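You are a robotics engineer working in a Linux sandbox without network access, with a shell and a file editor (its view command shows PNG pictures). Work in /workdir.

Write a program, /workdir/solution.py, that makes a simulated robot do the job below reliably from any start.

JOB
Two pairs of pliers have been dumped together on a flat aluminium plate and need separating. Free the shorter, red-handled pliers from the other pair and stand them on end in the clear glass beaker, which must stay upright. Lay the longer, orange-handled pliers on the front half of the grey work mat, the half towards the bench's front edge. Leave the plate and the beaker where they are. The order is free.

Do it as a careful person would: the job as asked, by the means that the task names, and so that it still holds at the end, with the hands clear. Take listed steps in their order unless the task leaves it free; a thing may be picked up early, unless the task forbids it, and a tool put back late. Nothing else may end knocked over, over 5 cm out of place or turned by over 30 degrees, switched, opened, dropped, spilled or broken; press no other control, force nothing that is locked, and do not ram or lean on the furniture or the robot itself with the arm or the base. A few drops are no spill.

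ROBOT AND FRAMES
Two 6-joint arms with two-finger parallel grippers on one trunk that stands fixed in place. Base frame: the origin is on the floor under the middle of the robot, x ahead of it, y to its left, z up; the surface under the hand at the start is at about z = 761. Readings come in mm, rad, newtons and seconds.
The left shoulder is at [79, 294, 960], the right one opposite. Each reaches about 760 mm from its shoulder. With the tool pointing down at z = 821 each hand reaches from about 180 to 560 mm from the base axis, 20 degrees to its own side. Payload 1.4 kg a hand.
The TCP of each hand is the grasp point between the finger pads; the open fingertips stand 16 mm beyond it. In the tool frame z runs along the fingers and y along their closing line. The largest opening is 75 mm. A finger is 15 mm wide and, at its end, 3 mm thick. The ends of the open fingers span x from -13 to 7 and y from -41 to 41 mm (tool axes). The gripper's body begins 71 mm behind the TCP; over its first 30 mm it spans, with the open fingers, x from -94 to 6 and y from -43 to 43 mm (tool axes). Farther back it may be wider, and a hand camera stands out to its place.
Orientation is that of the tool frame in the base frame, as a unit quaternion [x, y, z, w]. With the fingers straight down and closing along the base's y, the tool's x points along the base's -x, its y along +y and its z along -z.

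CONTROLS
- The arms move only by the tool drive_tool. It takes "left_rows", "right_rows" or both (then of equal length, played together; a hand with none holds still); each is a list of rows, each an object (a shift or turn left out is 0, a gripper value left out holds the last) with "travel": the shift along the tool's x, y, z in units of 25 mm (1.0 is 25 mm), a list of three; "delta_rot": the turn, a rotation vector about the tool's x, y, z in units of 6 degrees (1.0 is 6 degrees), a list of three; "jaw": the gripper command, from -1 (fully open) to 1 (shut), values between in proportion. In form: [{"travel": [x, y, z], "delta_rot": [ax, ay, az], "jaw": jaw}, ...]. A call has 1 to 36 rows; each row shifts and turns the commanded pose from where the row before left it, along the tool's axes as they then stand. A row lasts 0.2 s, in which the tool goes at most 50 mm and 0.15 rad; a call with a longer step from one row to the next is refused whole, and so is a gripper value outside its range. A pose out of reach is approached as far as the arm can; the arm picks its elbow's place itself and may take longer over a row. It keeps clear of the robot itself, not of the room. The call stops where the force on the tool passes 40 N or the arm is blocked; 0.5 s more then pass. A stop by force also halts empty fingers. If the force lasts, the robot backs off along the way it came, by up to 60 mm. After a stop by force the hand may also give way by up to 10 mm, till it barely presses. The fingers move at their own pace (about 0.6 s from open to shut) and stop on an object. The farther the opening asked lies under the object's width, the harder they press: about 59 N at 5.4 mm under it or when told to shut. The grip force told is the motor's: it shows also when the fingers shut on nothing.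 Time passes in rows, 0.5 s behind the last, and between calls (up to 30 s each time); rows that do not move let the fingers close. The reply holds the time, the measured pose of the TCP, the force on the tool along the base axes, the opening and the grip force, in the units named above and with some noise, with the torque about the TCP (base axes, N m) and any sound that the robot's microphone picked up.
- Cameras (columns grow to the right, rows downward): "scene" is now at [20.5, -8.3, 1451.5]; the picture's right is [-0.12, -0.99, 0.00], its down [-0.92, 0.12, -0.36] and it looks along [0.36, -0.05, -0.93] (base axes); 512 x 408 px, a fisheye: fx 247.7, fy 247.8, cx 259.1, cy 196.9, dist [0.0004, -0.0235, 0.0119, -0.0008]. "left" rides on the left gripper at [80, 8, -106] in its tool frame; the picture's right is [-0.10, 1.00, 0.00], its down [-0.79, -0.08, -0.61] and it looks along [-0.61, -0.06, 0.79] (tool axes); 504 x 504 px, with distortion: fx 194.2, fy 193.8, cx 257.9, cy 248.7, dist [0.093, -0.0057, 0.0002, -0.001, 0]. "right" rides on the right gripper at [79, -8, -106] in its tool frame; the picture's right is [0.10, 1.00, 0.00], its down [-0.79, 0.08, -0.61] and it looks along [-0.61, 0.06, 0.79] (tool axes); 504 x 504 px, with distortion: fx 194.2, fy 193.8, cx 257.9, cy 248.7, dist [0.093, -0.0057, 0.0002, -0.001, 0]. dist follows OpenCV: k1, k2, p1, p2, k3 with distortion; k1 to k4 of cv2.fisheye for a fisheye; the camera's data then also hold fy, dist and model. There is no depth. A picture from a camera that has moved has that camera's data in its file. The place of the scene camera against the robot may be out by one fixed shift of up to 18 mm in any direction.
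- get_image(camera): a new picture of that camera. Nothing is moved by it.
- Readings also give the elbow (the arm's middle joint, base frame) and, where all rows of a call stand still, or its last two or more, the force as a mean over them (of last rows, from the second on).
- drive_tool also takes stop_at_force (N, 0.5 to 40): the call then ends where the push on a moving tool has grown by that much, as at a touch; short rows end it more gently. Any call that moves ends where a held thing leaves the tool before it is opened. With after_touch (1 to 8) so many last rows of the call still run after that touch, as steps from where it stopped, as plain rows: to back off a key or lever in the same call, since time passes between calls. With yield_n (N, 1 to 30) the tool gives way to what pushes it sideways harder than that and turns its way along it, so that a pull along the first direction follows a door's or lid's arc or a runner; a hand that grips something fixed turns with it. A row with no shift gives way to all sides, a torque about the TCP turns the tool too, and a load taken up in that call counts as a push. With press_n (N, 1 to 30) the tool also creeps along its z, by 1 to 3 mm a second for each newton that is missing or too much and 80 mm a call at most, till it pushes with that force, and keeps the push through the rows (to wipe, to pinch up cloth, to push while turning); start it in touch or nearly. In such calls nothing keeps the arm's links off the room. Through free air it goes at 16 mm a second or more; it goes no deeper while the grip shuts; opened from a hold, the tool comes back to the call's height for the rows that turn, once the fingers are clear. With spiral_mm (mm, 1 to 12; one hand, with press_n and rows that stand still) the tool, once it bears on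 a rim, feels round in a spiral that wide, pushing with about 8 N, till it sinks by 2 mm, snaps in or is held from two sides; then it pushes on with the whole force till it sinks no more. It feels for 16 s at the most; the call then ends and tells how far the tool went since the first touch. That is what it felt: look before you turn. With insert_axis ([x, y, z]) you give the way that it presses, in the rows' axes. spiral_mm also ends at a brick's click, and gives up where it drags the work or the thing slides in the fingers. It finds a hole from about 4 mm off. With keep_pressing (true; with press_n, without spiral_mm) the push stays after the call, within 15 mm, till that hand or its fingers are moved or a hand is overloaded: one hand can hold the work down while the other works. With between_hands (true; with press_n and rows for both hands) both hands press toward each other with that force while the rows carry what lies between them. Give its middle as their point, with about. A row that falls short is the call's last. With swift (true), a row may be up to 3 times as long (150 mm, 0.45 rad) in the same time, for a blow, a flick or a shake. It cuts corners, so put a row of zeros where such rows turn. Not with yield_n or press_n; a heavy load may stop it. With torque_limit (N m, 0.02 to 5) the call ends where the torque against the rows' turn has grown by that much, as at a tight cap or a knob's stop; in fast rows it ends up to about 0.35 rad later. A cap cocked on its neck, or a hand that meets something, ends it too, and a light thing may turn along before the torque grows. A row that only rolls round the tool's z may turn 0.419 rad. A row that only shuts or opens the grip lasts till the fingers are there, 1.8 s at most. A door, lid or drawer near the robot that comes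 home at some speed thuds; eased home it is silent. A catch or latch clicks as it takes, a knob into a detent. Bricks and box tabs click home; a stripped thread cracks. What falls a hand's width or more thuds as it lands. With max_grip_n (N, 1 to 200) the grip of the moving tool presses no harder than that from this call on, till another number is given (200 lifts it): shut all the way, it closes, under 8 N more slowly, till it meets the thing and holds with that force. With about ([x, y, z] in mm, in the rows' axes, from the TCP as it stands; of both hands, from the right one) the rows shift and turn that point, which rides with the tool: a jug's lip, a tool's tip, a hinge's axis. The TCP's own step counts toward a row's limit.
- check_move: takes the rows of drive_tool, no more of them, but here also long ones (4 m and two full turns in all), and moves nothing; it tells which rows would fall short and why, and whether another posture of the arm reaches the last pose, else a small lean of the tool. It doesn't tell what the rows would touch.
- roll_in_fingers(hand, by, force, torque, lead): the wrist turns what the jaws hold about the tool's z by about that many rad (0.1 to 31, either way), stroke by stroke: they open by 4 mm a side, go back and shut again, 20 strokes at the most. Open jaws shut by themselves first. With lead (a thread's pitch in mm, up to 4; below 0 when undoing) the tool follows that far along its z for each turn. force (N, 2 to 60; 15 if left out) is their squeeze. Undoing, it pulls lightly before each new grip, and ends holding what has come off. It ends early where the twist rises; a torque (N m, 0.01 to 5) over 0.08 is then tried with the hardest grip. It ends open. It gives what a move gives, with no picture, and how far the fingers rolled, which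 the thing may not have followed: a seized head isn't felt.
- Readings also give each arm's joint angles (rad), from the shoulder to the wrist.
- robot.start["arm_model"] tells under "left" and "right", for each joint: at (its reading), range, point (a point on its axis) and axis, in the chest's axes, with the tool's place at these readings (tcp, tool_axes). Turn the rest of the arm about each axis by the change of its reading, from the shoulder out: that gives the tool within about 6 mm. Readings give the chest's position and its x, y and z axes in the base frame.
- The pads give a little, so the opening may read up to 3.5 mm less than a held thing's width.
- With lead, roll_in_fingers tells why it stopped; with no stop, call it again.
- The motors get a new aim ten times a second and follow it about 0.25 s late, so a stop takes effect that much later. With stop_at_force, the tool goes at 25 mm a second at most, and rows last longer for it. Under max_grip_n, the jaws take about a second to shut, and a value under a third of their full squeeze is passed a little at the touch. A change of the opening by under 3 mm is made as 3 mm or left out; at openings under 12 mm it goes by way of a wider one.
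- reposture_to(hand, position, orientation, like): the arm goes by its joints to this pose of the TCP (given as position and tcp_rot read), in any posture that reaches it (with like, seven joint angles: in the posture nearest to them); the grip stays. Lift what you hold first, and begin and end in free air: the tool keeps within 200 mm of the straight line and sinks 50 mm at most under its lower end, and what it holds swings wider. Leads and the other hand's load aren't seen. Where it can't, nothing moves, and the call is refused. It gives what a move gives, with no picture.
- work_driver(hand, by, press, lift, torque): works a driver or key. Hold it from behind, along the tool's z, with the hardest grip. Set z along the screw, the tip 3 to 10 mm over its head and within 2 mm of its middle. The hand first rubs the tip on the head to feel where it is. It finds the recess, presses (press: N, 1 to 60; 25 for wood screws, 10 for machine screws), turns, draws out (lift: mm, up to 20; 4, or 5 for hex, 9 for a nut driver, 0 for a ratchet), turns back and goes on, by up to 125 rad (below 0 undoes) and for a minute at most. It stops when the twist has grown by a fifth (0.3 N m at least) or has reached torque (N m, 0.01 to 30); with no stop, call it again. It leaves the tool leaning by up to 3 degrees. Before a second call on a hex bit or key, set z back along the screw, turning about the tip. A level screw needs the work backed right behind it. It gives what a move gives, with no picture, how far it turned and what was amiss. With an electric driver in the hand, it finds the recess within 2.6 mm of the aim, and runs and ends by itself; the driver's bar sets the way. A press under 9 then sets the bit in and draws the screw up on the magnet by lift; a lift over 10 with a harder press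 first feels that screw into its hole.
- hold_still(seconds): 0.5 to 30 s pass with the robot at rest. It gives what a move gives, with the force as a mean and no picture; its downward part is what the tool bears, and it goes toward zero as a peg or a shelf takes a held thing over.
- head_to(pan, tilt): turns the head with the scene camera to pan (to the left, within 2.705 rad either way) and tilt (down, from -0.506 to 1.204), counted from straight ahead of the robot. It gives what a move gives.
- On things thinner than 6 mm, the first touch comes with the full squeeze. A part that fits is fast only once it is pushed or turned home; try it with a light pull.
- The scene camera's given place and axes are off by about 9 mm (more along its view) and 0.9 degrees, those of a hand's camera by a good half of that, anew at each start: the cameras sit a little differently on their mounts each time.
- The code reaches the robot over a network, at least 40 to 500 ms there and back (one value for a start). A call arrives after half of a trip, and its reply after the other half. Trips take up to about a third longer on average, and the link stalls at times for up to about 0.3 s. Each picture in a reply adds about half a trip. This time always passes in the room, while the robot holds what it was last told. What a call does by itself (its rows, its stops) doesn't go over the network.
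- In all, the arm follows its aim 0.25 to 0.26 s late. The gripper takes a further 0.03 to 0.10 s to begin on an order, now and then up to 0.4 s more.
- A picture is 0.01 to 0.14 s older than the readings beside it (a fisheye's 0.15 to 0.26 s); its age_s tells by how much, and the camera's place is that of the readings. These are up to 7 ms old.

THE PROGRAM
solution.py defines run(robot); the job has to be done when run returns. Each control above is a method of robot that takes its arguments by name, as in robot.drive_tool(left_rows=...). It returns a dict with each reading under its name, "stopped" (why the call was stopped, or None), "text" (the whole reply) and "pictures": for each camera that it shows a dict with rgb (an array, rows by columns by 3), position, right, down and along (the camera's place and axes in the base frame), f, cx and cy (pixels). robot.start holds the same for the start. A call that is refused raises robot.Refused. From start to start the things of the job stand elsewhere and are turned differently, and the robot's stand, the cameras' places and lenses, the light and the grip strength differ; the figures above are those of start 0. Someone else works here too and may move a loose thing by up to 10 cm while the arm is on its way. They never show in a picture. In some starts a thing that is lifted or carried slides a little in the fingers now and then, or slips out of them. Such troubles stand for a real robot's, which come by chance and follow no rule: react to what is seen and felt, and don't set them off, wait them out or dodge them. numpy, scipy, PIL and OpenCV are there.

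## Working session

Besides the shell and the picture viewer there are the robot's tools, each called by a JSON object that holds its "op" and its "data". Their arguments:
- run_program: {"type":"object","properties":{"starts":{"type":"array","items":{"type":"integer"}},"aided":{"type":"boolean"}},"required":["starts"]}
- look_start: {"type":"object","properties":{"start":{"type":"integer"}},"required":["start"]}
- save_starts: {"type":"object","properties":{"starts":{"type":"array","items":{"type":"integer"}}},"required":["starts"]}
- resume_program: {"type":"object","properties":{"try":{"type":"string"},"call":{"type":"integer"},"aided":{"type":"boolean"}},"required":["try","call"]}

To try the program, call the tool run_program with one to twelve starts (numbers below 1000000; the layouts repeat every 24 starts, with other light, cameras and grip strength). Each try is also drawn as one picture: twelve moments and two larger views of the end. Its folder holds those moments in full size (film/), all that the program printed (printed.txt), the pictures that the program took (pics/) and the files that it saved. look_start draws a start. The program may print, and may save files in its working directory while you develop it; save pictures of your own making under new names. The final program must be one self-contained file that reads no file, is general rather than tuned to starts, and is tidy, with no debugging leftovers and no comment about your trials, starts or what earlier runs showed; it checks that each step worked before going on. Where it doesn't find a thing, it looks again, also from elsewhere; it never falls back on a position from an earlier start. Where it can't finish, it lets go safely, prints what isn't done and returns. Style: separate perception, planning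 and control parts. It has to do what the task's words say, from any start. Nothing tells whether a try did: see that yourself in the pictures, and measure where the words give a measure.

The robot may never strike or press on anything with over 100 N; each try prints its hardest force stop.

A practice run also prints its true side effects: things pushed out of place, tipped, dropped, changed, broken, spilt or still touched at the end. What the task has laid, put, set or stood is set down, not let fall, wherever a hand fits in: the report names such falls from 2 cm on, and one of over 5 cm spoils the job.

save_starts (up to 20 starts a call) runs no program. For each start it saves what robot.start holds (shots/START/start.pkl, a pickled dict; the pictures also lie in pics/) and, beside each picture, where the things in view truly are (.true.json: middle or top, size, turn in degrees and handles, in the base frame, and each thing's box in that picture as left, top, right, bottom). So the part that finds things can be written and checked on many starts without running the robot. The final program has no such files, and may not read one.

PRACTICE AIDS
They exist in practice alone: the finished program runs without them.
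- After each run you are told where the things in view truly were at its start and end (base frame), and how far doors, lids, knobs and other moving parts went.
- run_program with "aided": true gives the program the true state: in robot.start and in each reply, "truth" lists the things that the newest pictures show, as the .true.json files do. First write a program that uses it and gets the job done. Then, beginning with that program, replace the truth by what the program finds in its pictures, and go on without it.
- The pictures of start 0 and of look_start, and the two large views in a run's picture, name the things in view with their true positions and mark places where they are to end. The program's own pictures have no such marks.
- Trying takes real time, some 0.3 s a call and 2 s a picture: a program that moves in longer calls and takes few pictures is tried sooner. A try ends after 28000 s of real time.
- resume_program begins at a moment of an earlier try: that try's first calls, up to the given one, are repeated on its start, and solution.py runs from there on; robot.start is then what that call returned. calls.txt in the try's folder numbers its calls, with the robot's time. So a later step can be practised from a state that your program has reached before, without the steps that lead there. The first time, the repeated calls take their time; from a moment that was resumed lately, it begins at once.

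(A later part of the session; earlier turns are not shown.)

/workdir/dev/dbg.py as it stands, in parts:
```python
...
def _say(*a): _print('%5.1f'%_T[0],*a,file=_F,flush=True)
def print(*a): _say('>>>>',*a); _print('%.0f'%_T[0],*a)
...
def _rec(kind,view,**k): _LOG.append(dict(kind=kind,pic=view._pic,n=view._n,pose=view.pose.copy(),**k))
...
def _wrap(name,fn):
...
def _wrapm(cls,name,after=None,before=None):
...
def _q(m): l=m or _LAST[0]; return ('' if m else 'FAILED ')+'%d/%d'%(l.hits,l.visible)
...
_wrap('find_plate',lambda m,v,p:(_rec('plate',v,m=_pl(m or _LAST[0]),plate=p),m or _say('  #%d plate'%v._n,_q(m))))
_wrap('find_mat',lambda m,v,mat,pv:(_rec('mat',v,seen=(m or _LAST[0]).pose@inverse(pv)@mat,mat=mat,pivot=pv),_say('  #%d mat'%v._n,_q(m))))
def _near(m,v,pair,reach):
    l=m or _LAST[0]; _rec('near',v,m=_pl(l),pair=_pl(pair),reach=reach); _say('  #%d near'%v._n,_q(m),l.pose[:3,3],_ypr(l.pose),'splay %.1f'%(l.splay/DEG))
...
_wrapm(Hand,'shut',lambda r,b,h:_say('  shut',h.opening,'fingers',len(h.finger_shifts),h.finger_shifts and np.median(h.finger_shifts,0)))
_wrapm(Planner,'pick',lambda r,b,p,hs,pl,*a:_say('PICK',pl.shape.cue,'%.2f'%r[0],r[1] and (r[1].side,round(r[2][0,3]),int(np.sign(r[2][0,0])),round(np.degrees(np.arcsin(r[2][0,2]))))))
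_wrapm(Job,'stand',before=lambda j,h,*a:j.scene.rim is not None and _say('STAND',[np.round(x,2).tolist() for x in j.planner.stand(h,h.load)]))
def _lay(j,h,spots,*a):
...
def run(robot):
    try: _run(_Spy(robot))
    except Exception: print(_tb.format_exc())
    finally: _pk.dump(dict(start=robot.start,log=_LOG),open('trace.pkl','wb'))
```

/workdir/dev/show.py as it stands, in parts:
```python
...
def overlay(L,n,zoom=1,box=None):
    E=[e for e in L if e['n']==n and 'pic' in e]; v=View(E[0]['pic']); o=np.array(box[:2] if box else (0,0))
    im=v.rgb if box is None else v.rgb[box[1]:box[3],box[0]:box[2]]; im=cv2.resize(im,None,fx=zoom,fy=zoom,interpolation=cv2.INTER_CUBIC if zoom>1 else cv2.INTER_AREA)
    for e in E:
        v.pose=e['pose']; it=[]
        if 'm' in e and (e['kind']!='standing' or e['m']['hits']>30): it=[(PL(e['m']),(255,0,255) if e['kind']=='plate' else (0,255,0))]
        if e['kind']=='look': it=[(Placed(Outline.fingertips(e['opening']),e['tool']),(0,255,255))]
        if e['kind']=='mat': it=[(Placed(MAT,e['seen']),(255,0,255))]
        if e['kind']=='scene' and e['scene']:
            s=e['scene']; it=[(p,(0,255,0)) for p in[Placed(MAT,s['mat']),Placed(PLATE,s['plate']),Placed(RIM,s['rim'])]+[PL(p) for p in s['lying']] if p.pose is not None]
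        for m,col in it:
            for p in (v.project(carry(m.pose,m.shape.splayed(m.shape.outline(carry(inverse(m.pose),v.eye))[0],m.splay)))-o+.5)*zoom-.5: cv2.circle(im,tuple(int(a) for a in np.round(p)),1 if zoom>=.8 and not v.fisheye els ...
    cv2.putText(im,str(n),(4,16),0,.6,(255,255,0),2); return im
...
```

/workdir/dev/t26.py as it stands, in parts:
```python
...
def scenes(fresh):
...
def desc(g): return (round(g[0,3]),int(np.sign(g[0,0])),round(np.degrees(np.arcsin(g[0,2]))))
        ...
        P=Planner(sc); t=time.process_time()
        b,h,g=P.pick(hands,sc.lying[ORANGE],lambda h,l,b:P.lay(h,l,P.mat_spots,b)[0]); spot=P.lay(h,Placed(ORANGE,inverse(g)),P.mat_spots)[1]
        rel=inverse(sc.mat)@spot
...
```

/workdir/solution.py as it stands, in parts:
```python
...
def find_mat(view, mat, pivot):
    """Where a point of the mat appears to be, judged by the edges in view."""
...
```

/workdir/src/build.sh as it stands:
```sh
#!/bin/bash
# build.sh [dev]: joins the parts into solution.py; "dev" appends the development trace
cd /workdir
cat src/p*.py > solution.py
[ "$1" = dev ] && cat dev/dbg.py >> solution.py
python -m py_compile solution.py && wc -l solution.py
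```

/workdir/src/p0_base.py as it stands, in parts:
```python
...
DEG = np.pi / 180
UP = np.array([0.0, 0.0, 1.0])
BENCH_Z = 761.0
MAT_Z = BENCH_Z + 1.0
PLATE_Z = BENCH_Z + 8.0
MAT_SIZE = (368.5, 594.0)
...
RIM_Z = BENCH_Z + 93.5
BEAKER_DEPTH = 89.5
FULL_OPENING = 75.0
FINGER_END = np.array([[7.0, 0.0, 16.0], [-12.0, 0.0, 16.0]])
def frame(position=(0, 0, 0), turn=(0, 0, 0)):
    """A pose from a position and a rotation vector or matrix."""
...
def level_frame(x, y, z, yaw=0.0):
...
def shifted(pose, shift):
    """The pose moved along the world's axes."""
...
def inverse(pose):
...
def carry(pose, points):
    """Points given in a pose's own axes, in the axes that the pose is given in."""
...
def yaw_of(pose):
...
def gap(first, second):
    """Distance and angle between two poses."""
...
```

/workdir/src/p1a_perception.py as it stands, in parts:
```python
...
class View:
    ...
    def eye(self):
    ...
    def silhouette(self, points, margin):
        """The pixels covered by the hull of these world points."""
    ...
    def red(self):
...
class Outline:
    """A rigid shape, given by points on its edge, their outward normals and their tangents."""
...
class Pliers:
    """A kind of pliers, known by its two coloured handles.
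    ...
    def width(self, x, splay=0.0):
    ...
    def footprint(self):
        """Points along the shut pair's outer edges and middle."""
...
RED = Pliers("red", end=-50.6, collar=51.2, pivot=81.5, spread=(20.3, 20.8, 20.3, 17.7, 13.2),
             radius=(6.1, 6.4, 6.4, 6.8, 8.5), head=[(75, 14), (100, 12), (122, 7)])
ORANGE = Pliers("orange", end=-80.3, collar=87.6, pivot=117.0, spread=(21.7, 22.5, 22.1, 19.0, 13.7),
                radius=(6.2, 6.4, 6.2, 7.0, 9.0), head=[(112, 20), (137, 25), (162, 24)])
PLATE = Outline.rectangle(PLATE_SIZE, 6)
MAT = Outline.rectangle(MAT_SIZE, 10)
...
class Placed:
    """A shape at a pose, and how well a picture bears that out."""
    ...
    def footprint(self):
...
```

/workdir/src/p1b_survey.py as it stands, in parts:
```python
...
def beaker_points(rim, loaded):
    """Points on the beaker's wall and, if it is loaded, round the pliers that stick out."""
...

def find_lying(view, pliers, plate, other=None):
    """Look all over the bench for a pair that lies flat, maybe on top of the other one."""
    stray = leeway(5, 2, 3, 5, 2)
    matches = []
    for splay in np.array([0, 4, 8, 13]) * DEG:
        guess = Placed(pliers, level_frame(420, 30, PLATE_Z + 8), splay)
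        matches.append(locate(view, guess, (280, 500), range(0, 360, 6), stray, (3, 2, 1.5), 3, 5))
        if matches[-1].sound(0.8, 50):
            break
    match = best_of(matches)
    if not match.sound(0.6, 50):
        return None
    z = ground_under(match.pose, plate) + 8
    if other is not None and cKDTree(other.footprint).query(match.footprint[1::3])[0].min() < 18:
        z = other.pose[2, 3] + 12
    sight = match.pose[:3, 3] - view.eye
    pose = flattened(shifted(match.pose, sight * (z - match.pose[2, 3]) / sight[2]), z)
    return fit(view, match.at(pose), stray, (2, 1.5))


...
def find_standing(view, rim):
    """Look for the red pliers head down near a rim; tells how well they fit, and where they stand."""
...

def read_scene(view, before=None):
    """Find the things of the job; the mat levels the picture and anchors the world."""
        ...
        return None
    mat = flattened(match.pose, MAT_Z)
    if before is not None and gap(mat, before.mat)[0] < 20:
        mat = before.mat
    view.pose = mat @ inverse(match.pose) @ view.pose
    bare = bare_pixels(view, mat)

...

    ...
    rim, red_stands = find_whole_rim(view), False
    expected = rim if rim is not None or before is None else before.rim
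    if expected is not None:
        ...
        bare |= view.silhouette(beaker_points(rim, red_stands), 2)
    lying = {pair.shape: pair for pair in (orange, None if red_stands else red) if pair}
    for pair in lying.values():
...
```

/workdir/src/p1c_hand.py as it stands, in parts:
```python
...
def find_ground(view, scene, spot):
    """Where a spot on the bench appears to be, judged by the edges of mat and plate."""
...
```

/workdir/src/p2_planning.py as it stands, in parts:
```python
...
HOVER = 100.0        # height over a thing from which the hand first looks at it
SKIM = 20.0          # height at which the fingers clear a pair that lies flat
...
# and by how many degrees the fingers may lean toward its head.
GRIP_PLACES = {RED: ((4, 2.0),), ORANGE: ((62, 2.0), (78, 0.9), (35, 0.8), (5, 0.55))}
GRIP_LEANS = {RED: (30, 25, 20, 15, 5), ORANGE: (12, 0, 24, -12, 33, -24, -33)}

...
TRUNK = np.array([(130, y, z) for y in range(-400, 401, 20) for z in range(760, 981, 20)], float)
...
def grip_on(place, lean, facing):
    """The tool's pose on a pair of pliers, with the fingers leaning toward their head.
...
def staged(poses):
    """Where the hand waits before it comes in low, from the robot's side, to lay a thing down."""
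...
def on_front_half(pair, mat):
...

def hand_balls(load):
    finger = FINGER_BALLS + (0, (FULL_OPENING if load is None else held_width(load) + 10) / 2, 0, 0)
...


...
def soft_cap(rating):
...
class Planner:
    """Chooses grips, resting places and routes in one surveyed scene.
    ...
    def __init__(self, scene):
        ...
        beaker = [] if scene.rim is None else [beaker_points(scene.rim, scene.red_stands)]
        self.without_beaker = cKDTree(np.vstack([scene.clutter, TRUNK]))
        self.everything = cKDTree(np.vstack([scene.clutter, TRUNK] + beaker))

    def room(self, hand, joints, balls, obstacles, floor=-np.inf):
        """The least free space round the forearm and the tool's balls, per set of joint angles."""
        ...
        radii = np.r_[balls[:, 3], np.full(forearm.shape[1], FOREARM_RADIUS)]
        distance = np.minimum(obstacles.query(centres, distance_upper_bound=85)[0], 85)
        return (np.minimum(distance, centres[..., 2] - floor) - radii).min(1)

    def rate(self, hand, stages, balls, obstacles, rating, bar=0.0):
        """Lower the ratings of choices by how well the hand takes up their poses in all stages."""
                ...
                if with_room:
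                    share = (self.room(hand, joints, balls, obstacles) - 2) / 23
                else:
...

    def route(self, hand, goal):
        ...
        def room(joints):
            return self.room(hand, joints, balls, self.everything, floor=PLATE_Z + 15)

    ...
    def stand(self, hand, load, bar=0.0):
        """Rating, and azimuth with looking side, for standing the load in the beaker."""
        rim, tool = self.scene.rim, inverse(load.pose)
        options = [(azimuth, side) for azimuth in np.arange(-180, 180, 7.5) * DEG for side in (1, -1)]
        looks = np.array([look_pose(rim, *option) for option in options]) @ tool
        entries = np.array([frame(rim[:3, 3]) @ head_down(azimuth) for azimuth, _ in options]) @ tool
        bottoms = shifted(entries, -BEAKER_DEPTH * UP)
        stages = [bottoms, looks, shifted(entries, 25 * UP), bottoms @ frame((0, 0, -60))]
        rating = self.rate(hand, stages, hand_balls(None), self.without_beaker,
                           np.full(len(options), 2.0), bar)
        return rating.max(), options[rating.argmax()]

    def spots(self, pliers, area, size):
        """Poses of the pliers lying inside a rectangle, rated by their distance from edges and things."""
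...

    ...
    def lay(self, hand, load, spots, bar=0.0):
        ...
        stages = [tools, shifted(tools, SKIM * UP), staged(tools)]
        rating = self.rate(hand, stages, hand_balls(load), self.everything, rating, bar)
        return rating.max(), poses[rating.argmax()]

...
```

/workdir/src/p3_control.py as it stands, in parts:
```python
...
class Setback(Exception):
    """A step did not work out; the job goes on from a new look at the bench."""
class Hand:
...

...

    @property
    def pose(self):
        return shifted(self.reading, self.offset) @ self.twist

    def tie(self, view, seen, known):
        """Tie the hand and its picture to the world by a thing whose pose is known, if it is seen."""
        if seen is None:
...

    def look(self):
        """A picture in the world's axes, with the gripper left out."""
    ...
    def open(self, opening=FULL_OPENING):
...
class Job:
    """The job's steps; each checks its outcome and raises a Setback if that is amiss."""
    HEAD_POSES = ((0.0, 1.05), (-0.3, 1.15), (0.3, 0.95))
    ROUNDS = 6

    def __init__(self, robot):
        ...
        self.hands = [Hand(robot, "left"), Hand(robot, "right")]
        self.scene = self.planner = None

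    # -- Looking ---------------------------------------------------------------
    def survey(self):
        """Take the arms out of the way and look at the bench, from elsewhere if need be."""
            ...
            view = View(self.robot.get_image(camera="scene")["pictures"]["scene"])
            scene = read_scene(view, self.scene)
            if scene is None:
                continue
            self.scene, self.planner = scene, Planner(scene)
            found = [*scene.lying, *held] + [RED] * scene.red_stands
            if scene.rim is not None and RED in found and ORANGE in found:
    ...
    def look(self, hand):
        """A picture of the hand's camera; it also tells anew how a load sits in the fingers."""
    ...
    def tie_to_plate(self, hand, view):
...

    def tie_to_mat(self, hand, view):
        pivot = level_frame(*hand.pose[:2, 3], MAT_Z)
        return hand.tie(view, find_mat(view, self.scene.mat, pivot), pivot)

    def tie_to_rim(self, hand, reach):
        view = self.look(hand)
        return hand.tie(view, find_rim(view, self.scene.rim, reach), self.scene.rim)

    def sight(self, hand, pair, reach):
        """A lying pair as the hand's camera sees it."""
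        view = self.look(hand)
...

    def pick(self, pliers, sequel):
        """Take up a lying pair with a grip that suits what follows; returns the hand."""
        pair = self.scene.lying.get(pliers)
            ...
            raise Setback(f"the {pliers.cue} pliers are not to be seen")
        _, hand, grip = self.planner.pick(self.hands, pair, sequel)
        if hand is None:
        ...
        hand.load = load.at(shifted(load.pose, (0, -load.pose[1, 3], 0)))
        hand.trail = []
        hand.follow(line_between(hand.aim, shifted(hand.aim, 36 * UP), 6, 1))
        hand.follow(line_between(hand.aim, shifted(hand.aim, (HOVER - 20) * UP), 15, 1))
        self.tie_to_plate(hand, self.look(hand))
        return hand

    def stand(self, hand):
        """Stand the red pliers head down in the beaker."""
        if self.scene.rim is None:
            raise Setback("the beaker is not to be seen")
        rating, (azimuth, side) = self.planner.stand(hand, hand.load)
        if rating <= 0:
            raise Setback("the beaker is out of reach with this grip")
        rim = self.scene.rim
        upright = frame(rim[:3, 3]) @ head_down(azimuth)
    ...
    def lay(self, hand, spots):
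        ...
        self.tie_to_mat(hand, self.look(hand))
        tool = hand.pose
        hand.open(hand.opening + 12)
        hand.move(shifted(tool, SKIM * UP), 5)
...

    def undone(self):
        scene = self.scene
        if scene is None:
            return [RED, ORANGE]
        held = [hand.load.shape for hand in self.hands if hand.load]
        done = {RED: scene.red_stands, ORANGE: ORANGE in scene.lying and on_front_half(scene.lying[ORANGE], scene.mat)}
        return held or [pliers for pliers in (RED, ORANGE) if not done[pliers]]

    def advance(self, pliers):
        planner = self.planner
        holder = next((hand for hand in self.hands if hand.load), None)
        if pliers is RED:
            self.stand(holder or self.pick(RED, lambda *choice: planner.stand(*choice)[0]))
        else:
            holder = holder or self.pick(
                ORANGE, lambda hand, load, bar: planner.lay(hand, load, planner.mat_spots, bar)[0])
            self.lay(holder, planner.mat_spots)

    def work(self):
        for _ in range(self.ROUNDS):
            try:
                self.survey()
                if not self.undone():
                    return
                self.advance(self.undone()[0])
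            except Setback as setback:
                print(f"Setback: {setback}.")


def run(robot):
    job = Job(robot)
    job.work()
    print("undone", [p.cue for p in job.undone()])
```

```bash
cd /workdir; python - <<'E'
p='src/p1b_survey.py'; s=open(p).read()
s=s.replace('''def read_scene(view, before=None):''','''def read_scene(view, last_mat=None, last_rim=None):''')
s=s.replace('''    if before is not None and gap(mat, before.mat)[0] < 20:
        mat = before.mat
''','''    if last_mat is not None and gap(mat, last_mat)[0] < 20:
        mat = last_mat
''')
a=s.index("    expected = rim if rim is not None"); b=s.index("    lying = {pair.shape")
s=s[:a]+'''    if rim is not None or last_rim is not None:
        hits, place = find_standing(view, last_rim if rim is None else rim)
        red_stands = hits > (40 if red is None else red.hits)
        if red_stands and rim is None:
            rim = place
    if rim is not None:
        bare |= view.silhouette(beaker_points(rim, red_stands), 2)
'''+s[b:]
open(p,'w').write(s)

p='src/p2_planning.py'; s=open(p).read()
s=s.replace('''GRIP_PLACES = {RED: ((4, 2.0),), ORANGE: ((62, 2.0), (78, 0.9), (35, 0.8), (5, 0.55))}
GRIP_LEANS = {RED: (30, 25, 20, 15, 5), ORANGE: (12, 0, 24, -12, 33, -24, -33)}''','''GRIP_PLACES = {RED: ((4, 2.0), (-15, 0.6), (25, 0.6), (42, 0.55)),
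               ORANGE: ((62, 2.0), (78, 0.9), (35, 0.8), (5, 0.55))}
GRIP_LEANS = {RED: (30, 25, 20, 15, 5, -10, -25), ORANGE: (12, 0, 24, -12, 33, -24, -33)}''')
s=s.replace('''        self.without_beaker = cKDTree(np.vstack([scene.clutter, TRUNK]))
        self.everything = cKDTree(np.vstack([scene.clutter, TRUNK] + beaker))

    def room(self, hand, joints, balls, obstacles, floor=-np.inf):''','''        self.obstacles = cKDTree(np.vstack([scene.clutter, TRUNK] + beaker))

    def room(self, hand, joints, balls, floor=-np.inf):''')
s=s.replace("np.minimum(obstacles.query(centres","np.minimum(self.obstacles.query(centres")
s=s.replace("def rate(self, hand, stages, balls, obstacles, rating, bar=0.0):","def rate(self, hand, stages, balls, rating, bar):")
s=s.replace("self.room(hand, joints, balls, obstacles) - 2","self.room(hand, joints, balls) - 2")
s=s.replace("self.room(hand, joints, balls, self.everything, floor=PLATE_Z + 15)","self.room(hand, joints, balls, floor=PLATE_Z + 15)")
s=s.replace('''        rim, tool = self.scene.rim, inverse(load.pose)
''','''        rim, tool = self.scene.rim, inverse(load.pose)
        if rim is None:
            return 0.0, None
''')
s=s.replace('''        rating = self.rate(hand, stages, hand_balls(None), self.without_beaker,
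                           np.full(len(options), 2.0), bar)''','''        rating = self.rate(hand, stages, hand_balls(None), np.full(len(options), 2.0), bar)''')
a=s.index("    def spots(self"); 
s=s[:a]+'''    def spots(self, pliers, area, size, yaws, flat_things):
        """Poses of the pliers lying inside a rectangle, rated by their distance from edges and things."""
        cell, border = 4.0, 8.0
        half = np.array(size) / 2 + border
        x, y = np.meshgrid(*(np.arange(-h, h + 1, cell) for h in half), indexing="ij")
        ground = carry(area, np.stack([x, y, 0 * x], -1))
        ground[..., 2] = BENCH_Z + 2
        others = [pair.footprint for pair in self.scene.lying.values() if pair.shape is not pliers]
        things = cKDTree(np.vstack([self.obstacles.data, *others, *flat_things]))
        from_things = np.minimum(things.query(ground, distance_upper_bound=60)[0], 60)
        from_edges = np.minimum(half[0] - np.abs(x), half[1] - np.abs(y)) - border
        free = soft_cap(np.minimum((from_things - 3) / 13, (from_edges + 3) / 16))
        places = np.random.default_rng(0).permutation(np.column_stack([x[free > 0], y[free > 0]]))
        poses, ratings = [], []
        for yaw in np.asarray(yaws) * DEG:
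            fitting, rating = places, np.full(len(places), 2.0)
            for point in carry(level_frame(0, 0, 0, yaw), pliers.footprint[::-1])[:, :2]:
                cells = (fitting + point + half).T / cell
                rating = np.minimum(rating, ndimage.map_coordinates(free, cells, order=1))
                fitting, rating = fitting[rating > 0.05], rating[rating > 0.05]
            for index in np.argsort(-np.minimum(rating, 1), kind="stable")[:150]:
                poses.append(area @ level_frame(*fitting[index], Pliers.HALF_THICKNESS + 1, yaw))
                ratings.append(rating[index])
        return np.reshape(poses, (-1, 4, 4)), np.array(ratings)

    @cached_property
    def mat_spots(self):
        """Resting places for the orange pliers on the mat's front half."""
        front_half = self.scene.mat @ frame((-MAT_SIZE[0] / 4, 0, 0))
        return self.spots(ORANGE, front_half, (MAT_SIZE[0] / 2, MAT_SIZE[1] - 50), range(0, 360, 4), [])

    @cached_property
    def bench_spots(self):
        """Places on the bench before the left arm where a pair may rest to be gripped anew."""
        plate = self.scene.plate
        covered = [] if plate is None else [carry(plate, PLATE.points * s) for s in np.linspace(0, 1, 12)]
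        area = level_frame(340, 200, BENCH_Z)
        yaws = {RED: range(-165, -74, 15), ORANGE: range(0, 360, 15)}
        return {pliers: self.spots(pliers, area, (240, 440), yaws[pliers], covered) for pliers in yaws}

    def lay(self, hand, load, spots, bar=0.0):
        """Rating and pose of the best of these resting places."""
        poses, rating = spots
        if not len(poses):
            return 0.0, None
        tools = poses @ inverse(load.pose)
        stages = [tools, shifted(tools, SKIM * UP), staged(tools)]
        rating = self.rate(hand, stages, hand_balls(load), rating, bar)
        return rating.max(), poses[rating.argmax()]

    def finish(self, hand, load, bar=0.0):
        """The rating for bringing a load to where it belongs."""
        if load.shape is RED:
            return self.stand(hand, load, bar)[0]
        return self.lay(hand, load, self.mat_spots, bar)[0]

    def put_aside(self, hand, load, bar=0.0):
        """The rating for laying a load on the bench."""
        return self.lay(hand, load, self.bench_spots[load.shape], bar)[0]

    def best_grip(self, hands, pair, sequel):
        """Rating, hand and grip for taking up a pair; sequel(hand, load, bar) rates what follows."""
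        best = (0.0, None, None)
        for (place, ceiling), hand, facing, lean in itertools.product(
                GRIP_PLACES[pair.shape], hands, (1, -1), GRIP_LEANS[pair.shape]):
            grip = grip_on(place, lean * DEG, facing)
            tool = (pair.pose @ grip)[None]
            bar = best[0] + 0.03
            play = (FULL_OPENING - pair.shape.width(place, pair.splay) - 4) / 10
            rating = self.rate(hand, [tool, shifted(tool, HOVER * UP)], hand_balls(None),
                               [min(ceiling, play)], bar)[0]
            if rating > bar:
                rating = min(rating, sequel(hand, Placed(pair.shape, inverse(grip)), bar))
            if rating > bar:
                best = (rating, hand, grip)
        return best

    def pick(self, hands, pair):
        """Hand and grip that serve to the end, or else at least for putting the pair aside."""
        choice = self.best_grip(hands, pair, self.finish)
        if choice[0] < 0.25:
            choice = max(choice, self.best_grip(hands, pair, self.put_aside), key=lambda entry: entry[0])
        return choice[1:]

'''
open(p,'w').write(s)

p='src/p3_control.py'; s=open(p).read()
s=s.replace('''    ROUNDS = 6
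''','''    ATTEMPTS = 6
''')
s=s.replace('''        self.scene = self.planner = None
''','''        self.scene = self.planner = self.last_rim = None

    @property
    def holder(self):
        return next((hand for hand in self.hands if hand.load), None)
''')
s=s.replace('''            scene = read_scene(view, self.scene)
            if scene is None:
                continue
            self.scene, self.planner = scene, Planner(scene)
''','''            scene = read_scene(view, self.scene and self.scene.mat, self.last_rim)
            if scene is None:
                continue
            self.scene, self.planner = scene, Planner(scene)
            self.last_rim = self.last_rim if scene.rim is None else scene.rim
''')
s=s.replace('''    def tie_to_mat(self, hand, view):
        pivot = level_frame(*hand.pose[:2, 3], MAT_Z)
        return hand.tie(view, find_mat(view, self.scene.mat, pivot), pivot)
''','''    def tie_to_ground(self, hand, view):
        spot = level_frame(*hand.pose[:2, 3], MAT_Z)
        return hand.tie(view, find_ground(view, self.scene, spot), spot)
''')
s=s.replace("tie_to_mat","tie_to_ground")
s=s.replace('''    def pick(self, pliers, sequel):
        """Take up a lying pair with a grip that suits what follows; returns the hand."""''','''    def pick(self, pliers):
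        """Take up a lying pair with a grip that suits what follows; returns the hand."""''')
s=s.replace("_, hand, grip = self.planner.pick(self.hands, pair, sequel)","hand, grip = self.planner.pick(self.hands, pair)")
s=s.replace('''        self.tie_to_plate(hand, self.look(hand))
        return hand''','''        self.tie_to_ground(hand, self.look(hand))
        return hand''')
s=s.replace('''        if self.scene.rim is None:
            raise Setback("the beaker is not to be seen")
        rating, (azimuth, side) = self.planner.stand(hand, hand.load)
        if rating <= 0:
            raise Setback("the beaker is out of reach with this grip")
''','''        _, (azimuth, side) = self.planner.stand(hand, hand.load)
''')
s=s.replace('''        self.look(hand)
        hand.open()
        self.scene.red_stands = True''','''        self.look(hand)
        if hand.lowest > RIM_Z - BEAKER_DEPTH + 20:
            raise Setback("the pliers are held up above the beaker's bottom")
        hand.open()
        self.scene.red_stands = True''')
s=s.replace('''        tool = hand.pose
        hand.open(hand.opening + 12)''','''        if hand.lowest > spot[2, 3] + 15:
            raise Setback("the pliers are held up above the surface")
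        tool = hand.pose
        hand.open(hand.opening + 12)''')
s=s.replace('''        hand.trail = []
        self.look(hand)
''','''        hand.trail = []
''')
s=s.replace('''    def tie(self, view, seen, known):''','''    @property
    def lowest(self):
        """The height of the load's lowest point."""
        return carry(self.pose, self.load.footprint)[:, 2].min()

    def tie(self, view, seen, known):''')
a=s.index("    def undone(self):")
s=s[:a]+'''    def undone(self):
        """The pairs that are not yet where they belong."""
        scene, holder = self.scene, self.holder
        done = [RED] if scene and scene.red_stands else []
        if scene and ORANGE in scene.lying and on_front_half(scene.lying[ORANGE], scene.mat):
            done.append(ORANGE)
        return [pliers for pliers in (RED, ORANGE)
                if pliers not in done or (holder and holder.load.shape is pliers)]

    def advance(self, pliers):
        """Bring a pair to its place, or at least to where it can be gripped better."""
        if pliers is RED and self.scene.rim is None:
            raise Setback("the beaker is not to be seen")
        hand = self.holder or self.pick(pliers)
        if self.planner.finish(hand, hand.load) < 0.1:
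            self.lay(hand, self.planner.bench_spots[pliers])
        elif pliers is RED:
            self.stand(hand)
        else:
            self.lay(hand, self.planner.mat_spots)

    def next_pair(self, attempts):
        """The pair to work on: the one in hand, else one that is worth a try and not lain on."""
        if self.holder:
            return self.holder.load.shape
        return next((pliers for pliers in self.undone()
                     if attempts[pliers] < self.ATTEMPTS and not is_covered(pliers, self.scene)), None)

    def work(self):
        attempts = {RED: 0, ORANGE: 0}
        for _ in range(3 * self.ATTEMPTS):
            try:
                self.survey()
                pliers = self.next_pair(attempts)
                if pliers is None:
                    return
                attempts[pliers] += 1
                if attempts[pliers] <= self.ATTEMPTS:
                    self.advance(pliers)
                else:
                    self.lay(self.holder, self.planner.bench_spots[pliers])
            except (Setback, self.robot.Refused) as setback:
                print(f"Setback: {setback}.")


def run(robot):
    job = Job(robot)
    job.work()
    wanted = {RED: "the red pliers do not stand in the beaker",
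              ORANGE: "the orange pliers do not lie on the mat's front half"}
    for pliers in job.undone():
        print(f"Not done: {wanted[pliers]}.")
'''
open(p,'w').write(s)

p='src/p2_planning.py'; s=open(p).read()
s=s.replace('''def hand_balls(load):''','''def is_covered(pliers, scene):
    """Whether the other pair lies on top of this one."""
    pair = scene.lying.get(pliers)
    return pair is not None and any(other.pose[2, 3] > pair.pose[2, 3] and overlap(pair, other)
                                    for other in scene.lying.values())


def hand_balls(load):''')
open(p,'w').write(s)
p='src/p1b_survey.py'; s=open(p).read()
s=s.replace('''def find_lying(view''','''def overlap(under, upper):
    return cKDTree(under.footprint).query(upper.footprint[1::3])[0].min() < 18


def find_lying(view''')
s=s.replace("cKDTree(other.footprint).query(match.footprint[1::3])[0].min() < 18:","overlap(other, match):")
open(p,'w').write(s)

p='dev/dbg.py'; s=open(p).read()
a=s.index("_wrap('find_mat'"); b=s.index("def _near")
s=s[:a]+"_wrap('find_ground',lambda m,v,sc,pv:(_rec('ground',v,pts=carry((m or _LAST[0]).pose,(m or _LAST[0]).shape.points)),_say('  #%d ground'%v._n,_q(m))))\n"+s[b:]
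s=s.replace("_wrapm(Planner,'pick',lambda r,b,p,hs,pl,*a:","_wrapm(Planner,'best_grip',lambda r,b,p,hs,pl,*a:")
s=s.replace("j.scene.rim is not None and _say('STAND'","_say('STAND'")
s=s.replace("finally: _pk.dump","finally: _print('T %.0f'%_T[0]); _pk.dump")
open(p,'w').write(s)
p='dev/show.py'; s=open(p).read()
s=s.replace("        if e['kind']=='mat': it=[(Placed(MAT,e['seen']),(255,0,255))]","        if e['kind']=='ground': it=[(Placed(Outline('grey',e['pts'],e['pts']),np.eye(4)),(255,0,255))]")
open(p,'w').write(s)
E
sed -i 's/b,h,g=P.pick(hands,sc.lying\[ORANGE\],lambda h,l,b:P.lay(h,l,P.mat_spots,b)\[0\])/b,h,g=P.best_grip(hands,sc.lying[ORANGE],P.finish)/' dev/t26.py
src/build.sh dev; cd dev; cat > t27.py <<'E'
from t26 import *
for n,sc,hands in scenes(0):
    P=Planner(sc); t=time.process_time()
    b,h,g=P.best_grip(hands,sc.lying[RED],P.finish); c,h2,g2=P.best_grip(hands,sc.lying[RED],P.put_aside); s=P.lay(h2,Placed(RED,inverse(g2)),P.bench_spots[RED])[1]
    d,h3,g3=P.best_grip(hands,Placed(RED,s),P.finish)
    print(n,'%.2f'%b,h.side,desc(g),'aside %.2f'%c,s[:2,3],round(yaw_of(s)/DEG),'then %.2f'%d,'orange aside %.2f'%P.best_grip(hands,sc.lying[ORANGE],P.put_aside)[0],'%.0fs'%(time.process_time()-t))
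E
python t27.py
```

```text
1459 solution.py
0 0.60 left (-13, 1, 30) aside 1.08 [384. 336.] -75 then 0.60 orange aside 1.01 2s
1 0.72 left (4, -1, 25) aside 1.08 [392. 300.] -75 then 0.72 orange aside 1.03 1s
2 0.60 left (-11, 1, 25) aside 1.08 [396. 336.] -75 then 0.60 orange aside 1.00 1s
4 0.60 left (-9, 1, 20) aside 1.08 [372. 296.] -75 then 0.60 orange aside 1.07 1s
7 0.68 left (2, -1, 30) aside 1.08 [372. 296.] -75 then 0.68 orange aside 1.07 1s
9 0.74 left (2, -1, 30) aside 1.08 [368. 344.] -150 then 0.57 orange aside 0.32 1s
11 0.64 left (2, -1, 30) aside 1.08 [364. 336.] -120 then 0.60 orange aside 0.66 2s
15 0.60 left (-9, 1, 20) aside 1.08 [352. 304.] -75 then 0.59 orange aside 1.07 1s
16 0.60 left (-13, 1, 30) aside 1.08 [384. 292.] -75 then 0.60 orange aside 1.04 1s
17 0.60 left (-11, 1, 25) aside 1.06 [336. 336.] -135 then 0.60 orange aside 0.43 1s
19 0.60 left (-13, 1, 30) aside 1.08 [356. 328.] -150 then 0.60 orange aside 0.48 2s
20 0.74 left (2, -1, 30) aside 1.08 [336. 280.] -75 then 0.74 orange aside 1.08 1s
```

```bash
cd /workdir; python - <<'E'
p='src/p2_planning.py'; s=open(p).read()
s=s.replace('''        self.obstacles = cKDTree(np.vstack([scene.clutter, TRUNK] + beaker))

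    def room(self, hand, joints, balls, floor=-np.inf):''','''        self.without_beaker = cKDTree(np.vstack([scene.clutter, TRUNK]))
        self.everything = cKDTree(np.vstack([scene.clutter, TRUNK] + beaker))

    def room(self, hand, joints, balls, obstacles, floor=-np.inf):''')
s=s.replace("np.minimum(self.obstacles.query(centres","np.minimum(obstacles.query(centres")
s=s.replace("def rate(self, hand, stages, balls, rating, bar):","def rate(self, hand, stages, balls, obstacles, rating, bar):")
s=s.replace("self.room(hand, joints, balls) - 2","self.room(hand, joints, balls, obstacles) - 2")
s=s.replace("self.room(hand, joints, balls, floor=PLATE_Z + 15)","self.room(hand, joints, balls, self.everything, floor=PLATE_Z + 15)")
s=s.replace('''        rating = self.rate(hand, stages, hand_balls(None), np.full(len(options), 2.0), bar)''','''        over_rim = carry(bottoms[0], FINGER_END)[:, 2].min() - RIM_Z
        rating = self.rate(hand, stages, hand_balls(None), self.without_beaker,
                           np.full(len(options), soft_cap((over_rim - 2) / 8)), bar)''')
s=s.replace("self.obstacles.data","self.everything.data")
s=s.replace("hand_balls(load), rating, bar)","hand_balls(load), self.everything, rating, bar)")
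s=s.replace('''hand_balls(None),
                               [min(ceiling, play)], bar)[0]''','''hand_balls(None),
                               self.everything, [min(ceiling, play)], bar)[0]''')
open(p,'w').write(s)
E
src/build.sh dev; cd dev; python t27.py | cut -c1-90
```

```text
1462 solution.py
0 1.03 left (6, 1, 30) aside 1.08 [384. 336.] -75 then 1.03 orange aside 1.01 2s
1 0.96 left (5, -1, 20) aside 1.08 [392. 300.] -75 then 1.03 orange aside 1.03 1s
2 1.01 left (6, 1, 30) aside 1.08 [396. 336.] -75 then 1.01 orange aside 1.00 2s
4 0.60 left (-9, 1, 20) aside 1.08 [372. 296.] -75 then 1.01 orange aside 1.07 1s
7 0.68 left (2, -1, 30) aside 1.08 [372. 296.] -75 then 1.03 orange aside 1.07 1s
9 1.03 left (6, 1, 30) aside 1.08 [368. 344.] -150 then 1.00 orange aside 0.32 1s
11 1.03 left (6, 1, 30) aside 1.08 [364. 336.] -120 then 1.01 orange aside 0.66 2s
15 0.60 left (-9, 1, 20) aside 1.08 [352. 304.] -75 then 1.01 orange aside 1.07 1s
16 0.85 left (6, 1, 30) aside 1.08 [384. 292.] -75 then 1.03 orange aside 1.04 1s
17 1.02 left (8, 1, 25) aside 1.06 [336. 336.] -135 then 1.01 orange aside 0.43 1s
19 1.03 left (6, 1, 30) aside 1.08 [356. 328.] -150 then 1.01 orange aside 0.48 2s
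20 1.00 left (2, -1, 30) aside 1.08 [336. 280.] -75 then 1.03 orange aside 1.08 1s
```

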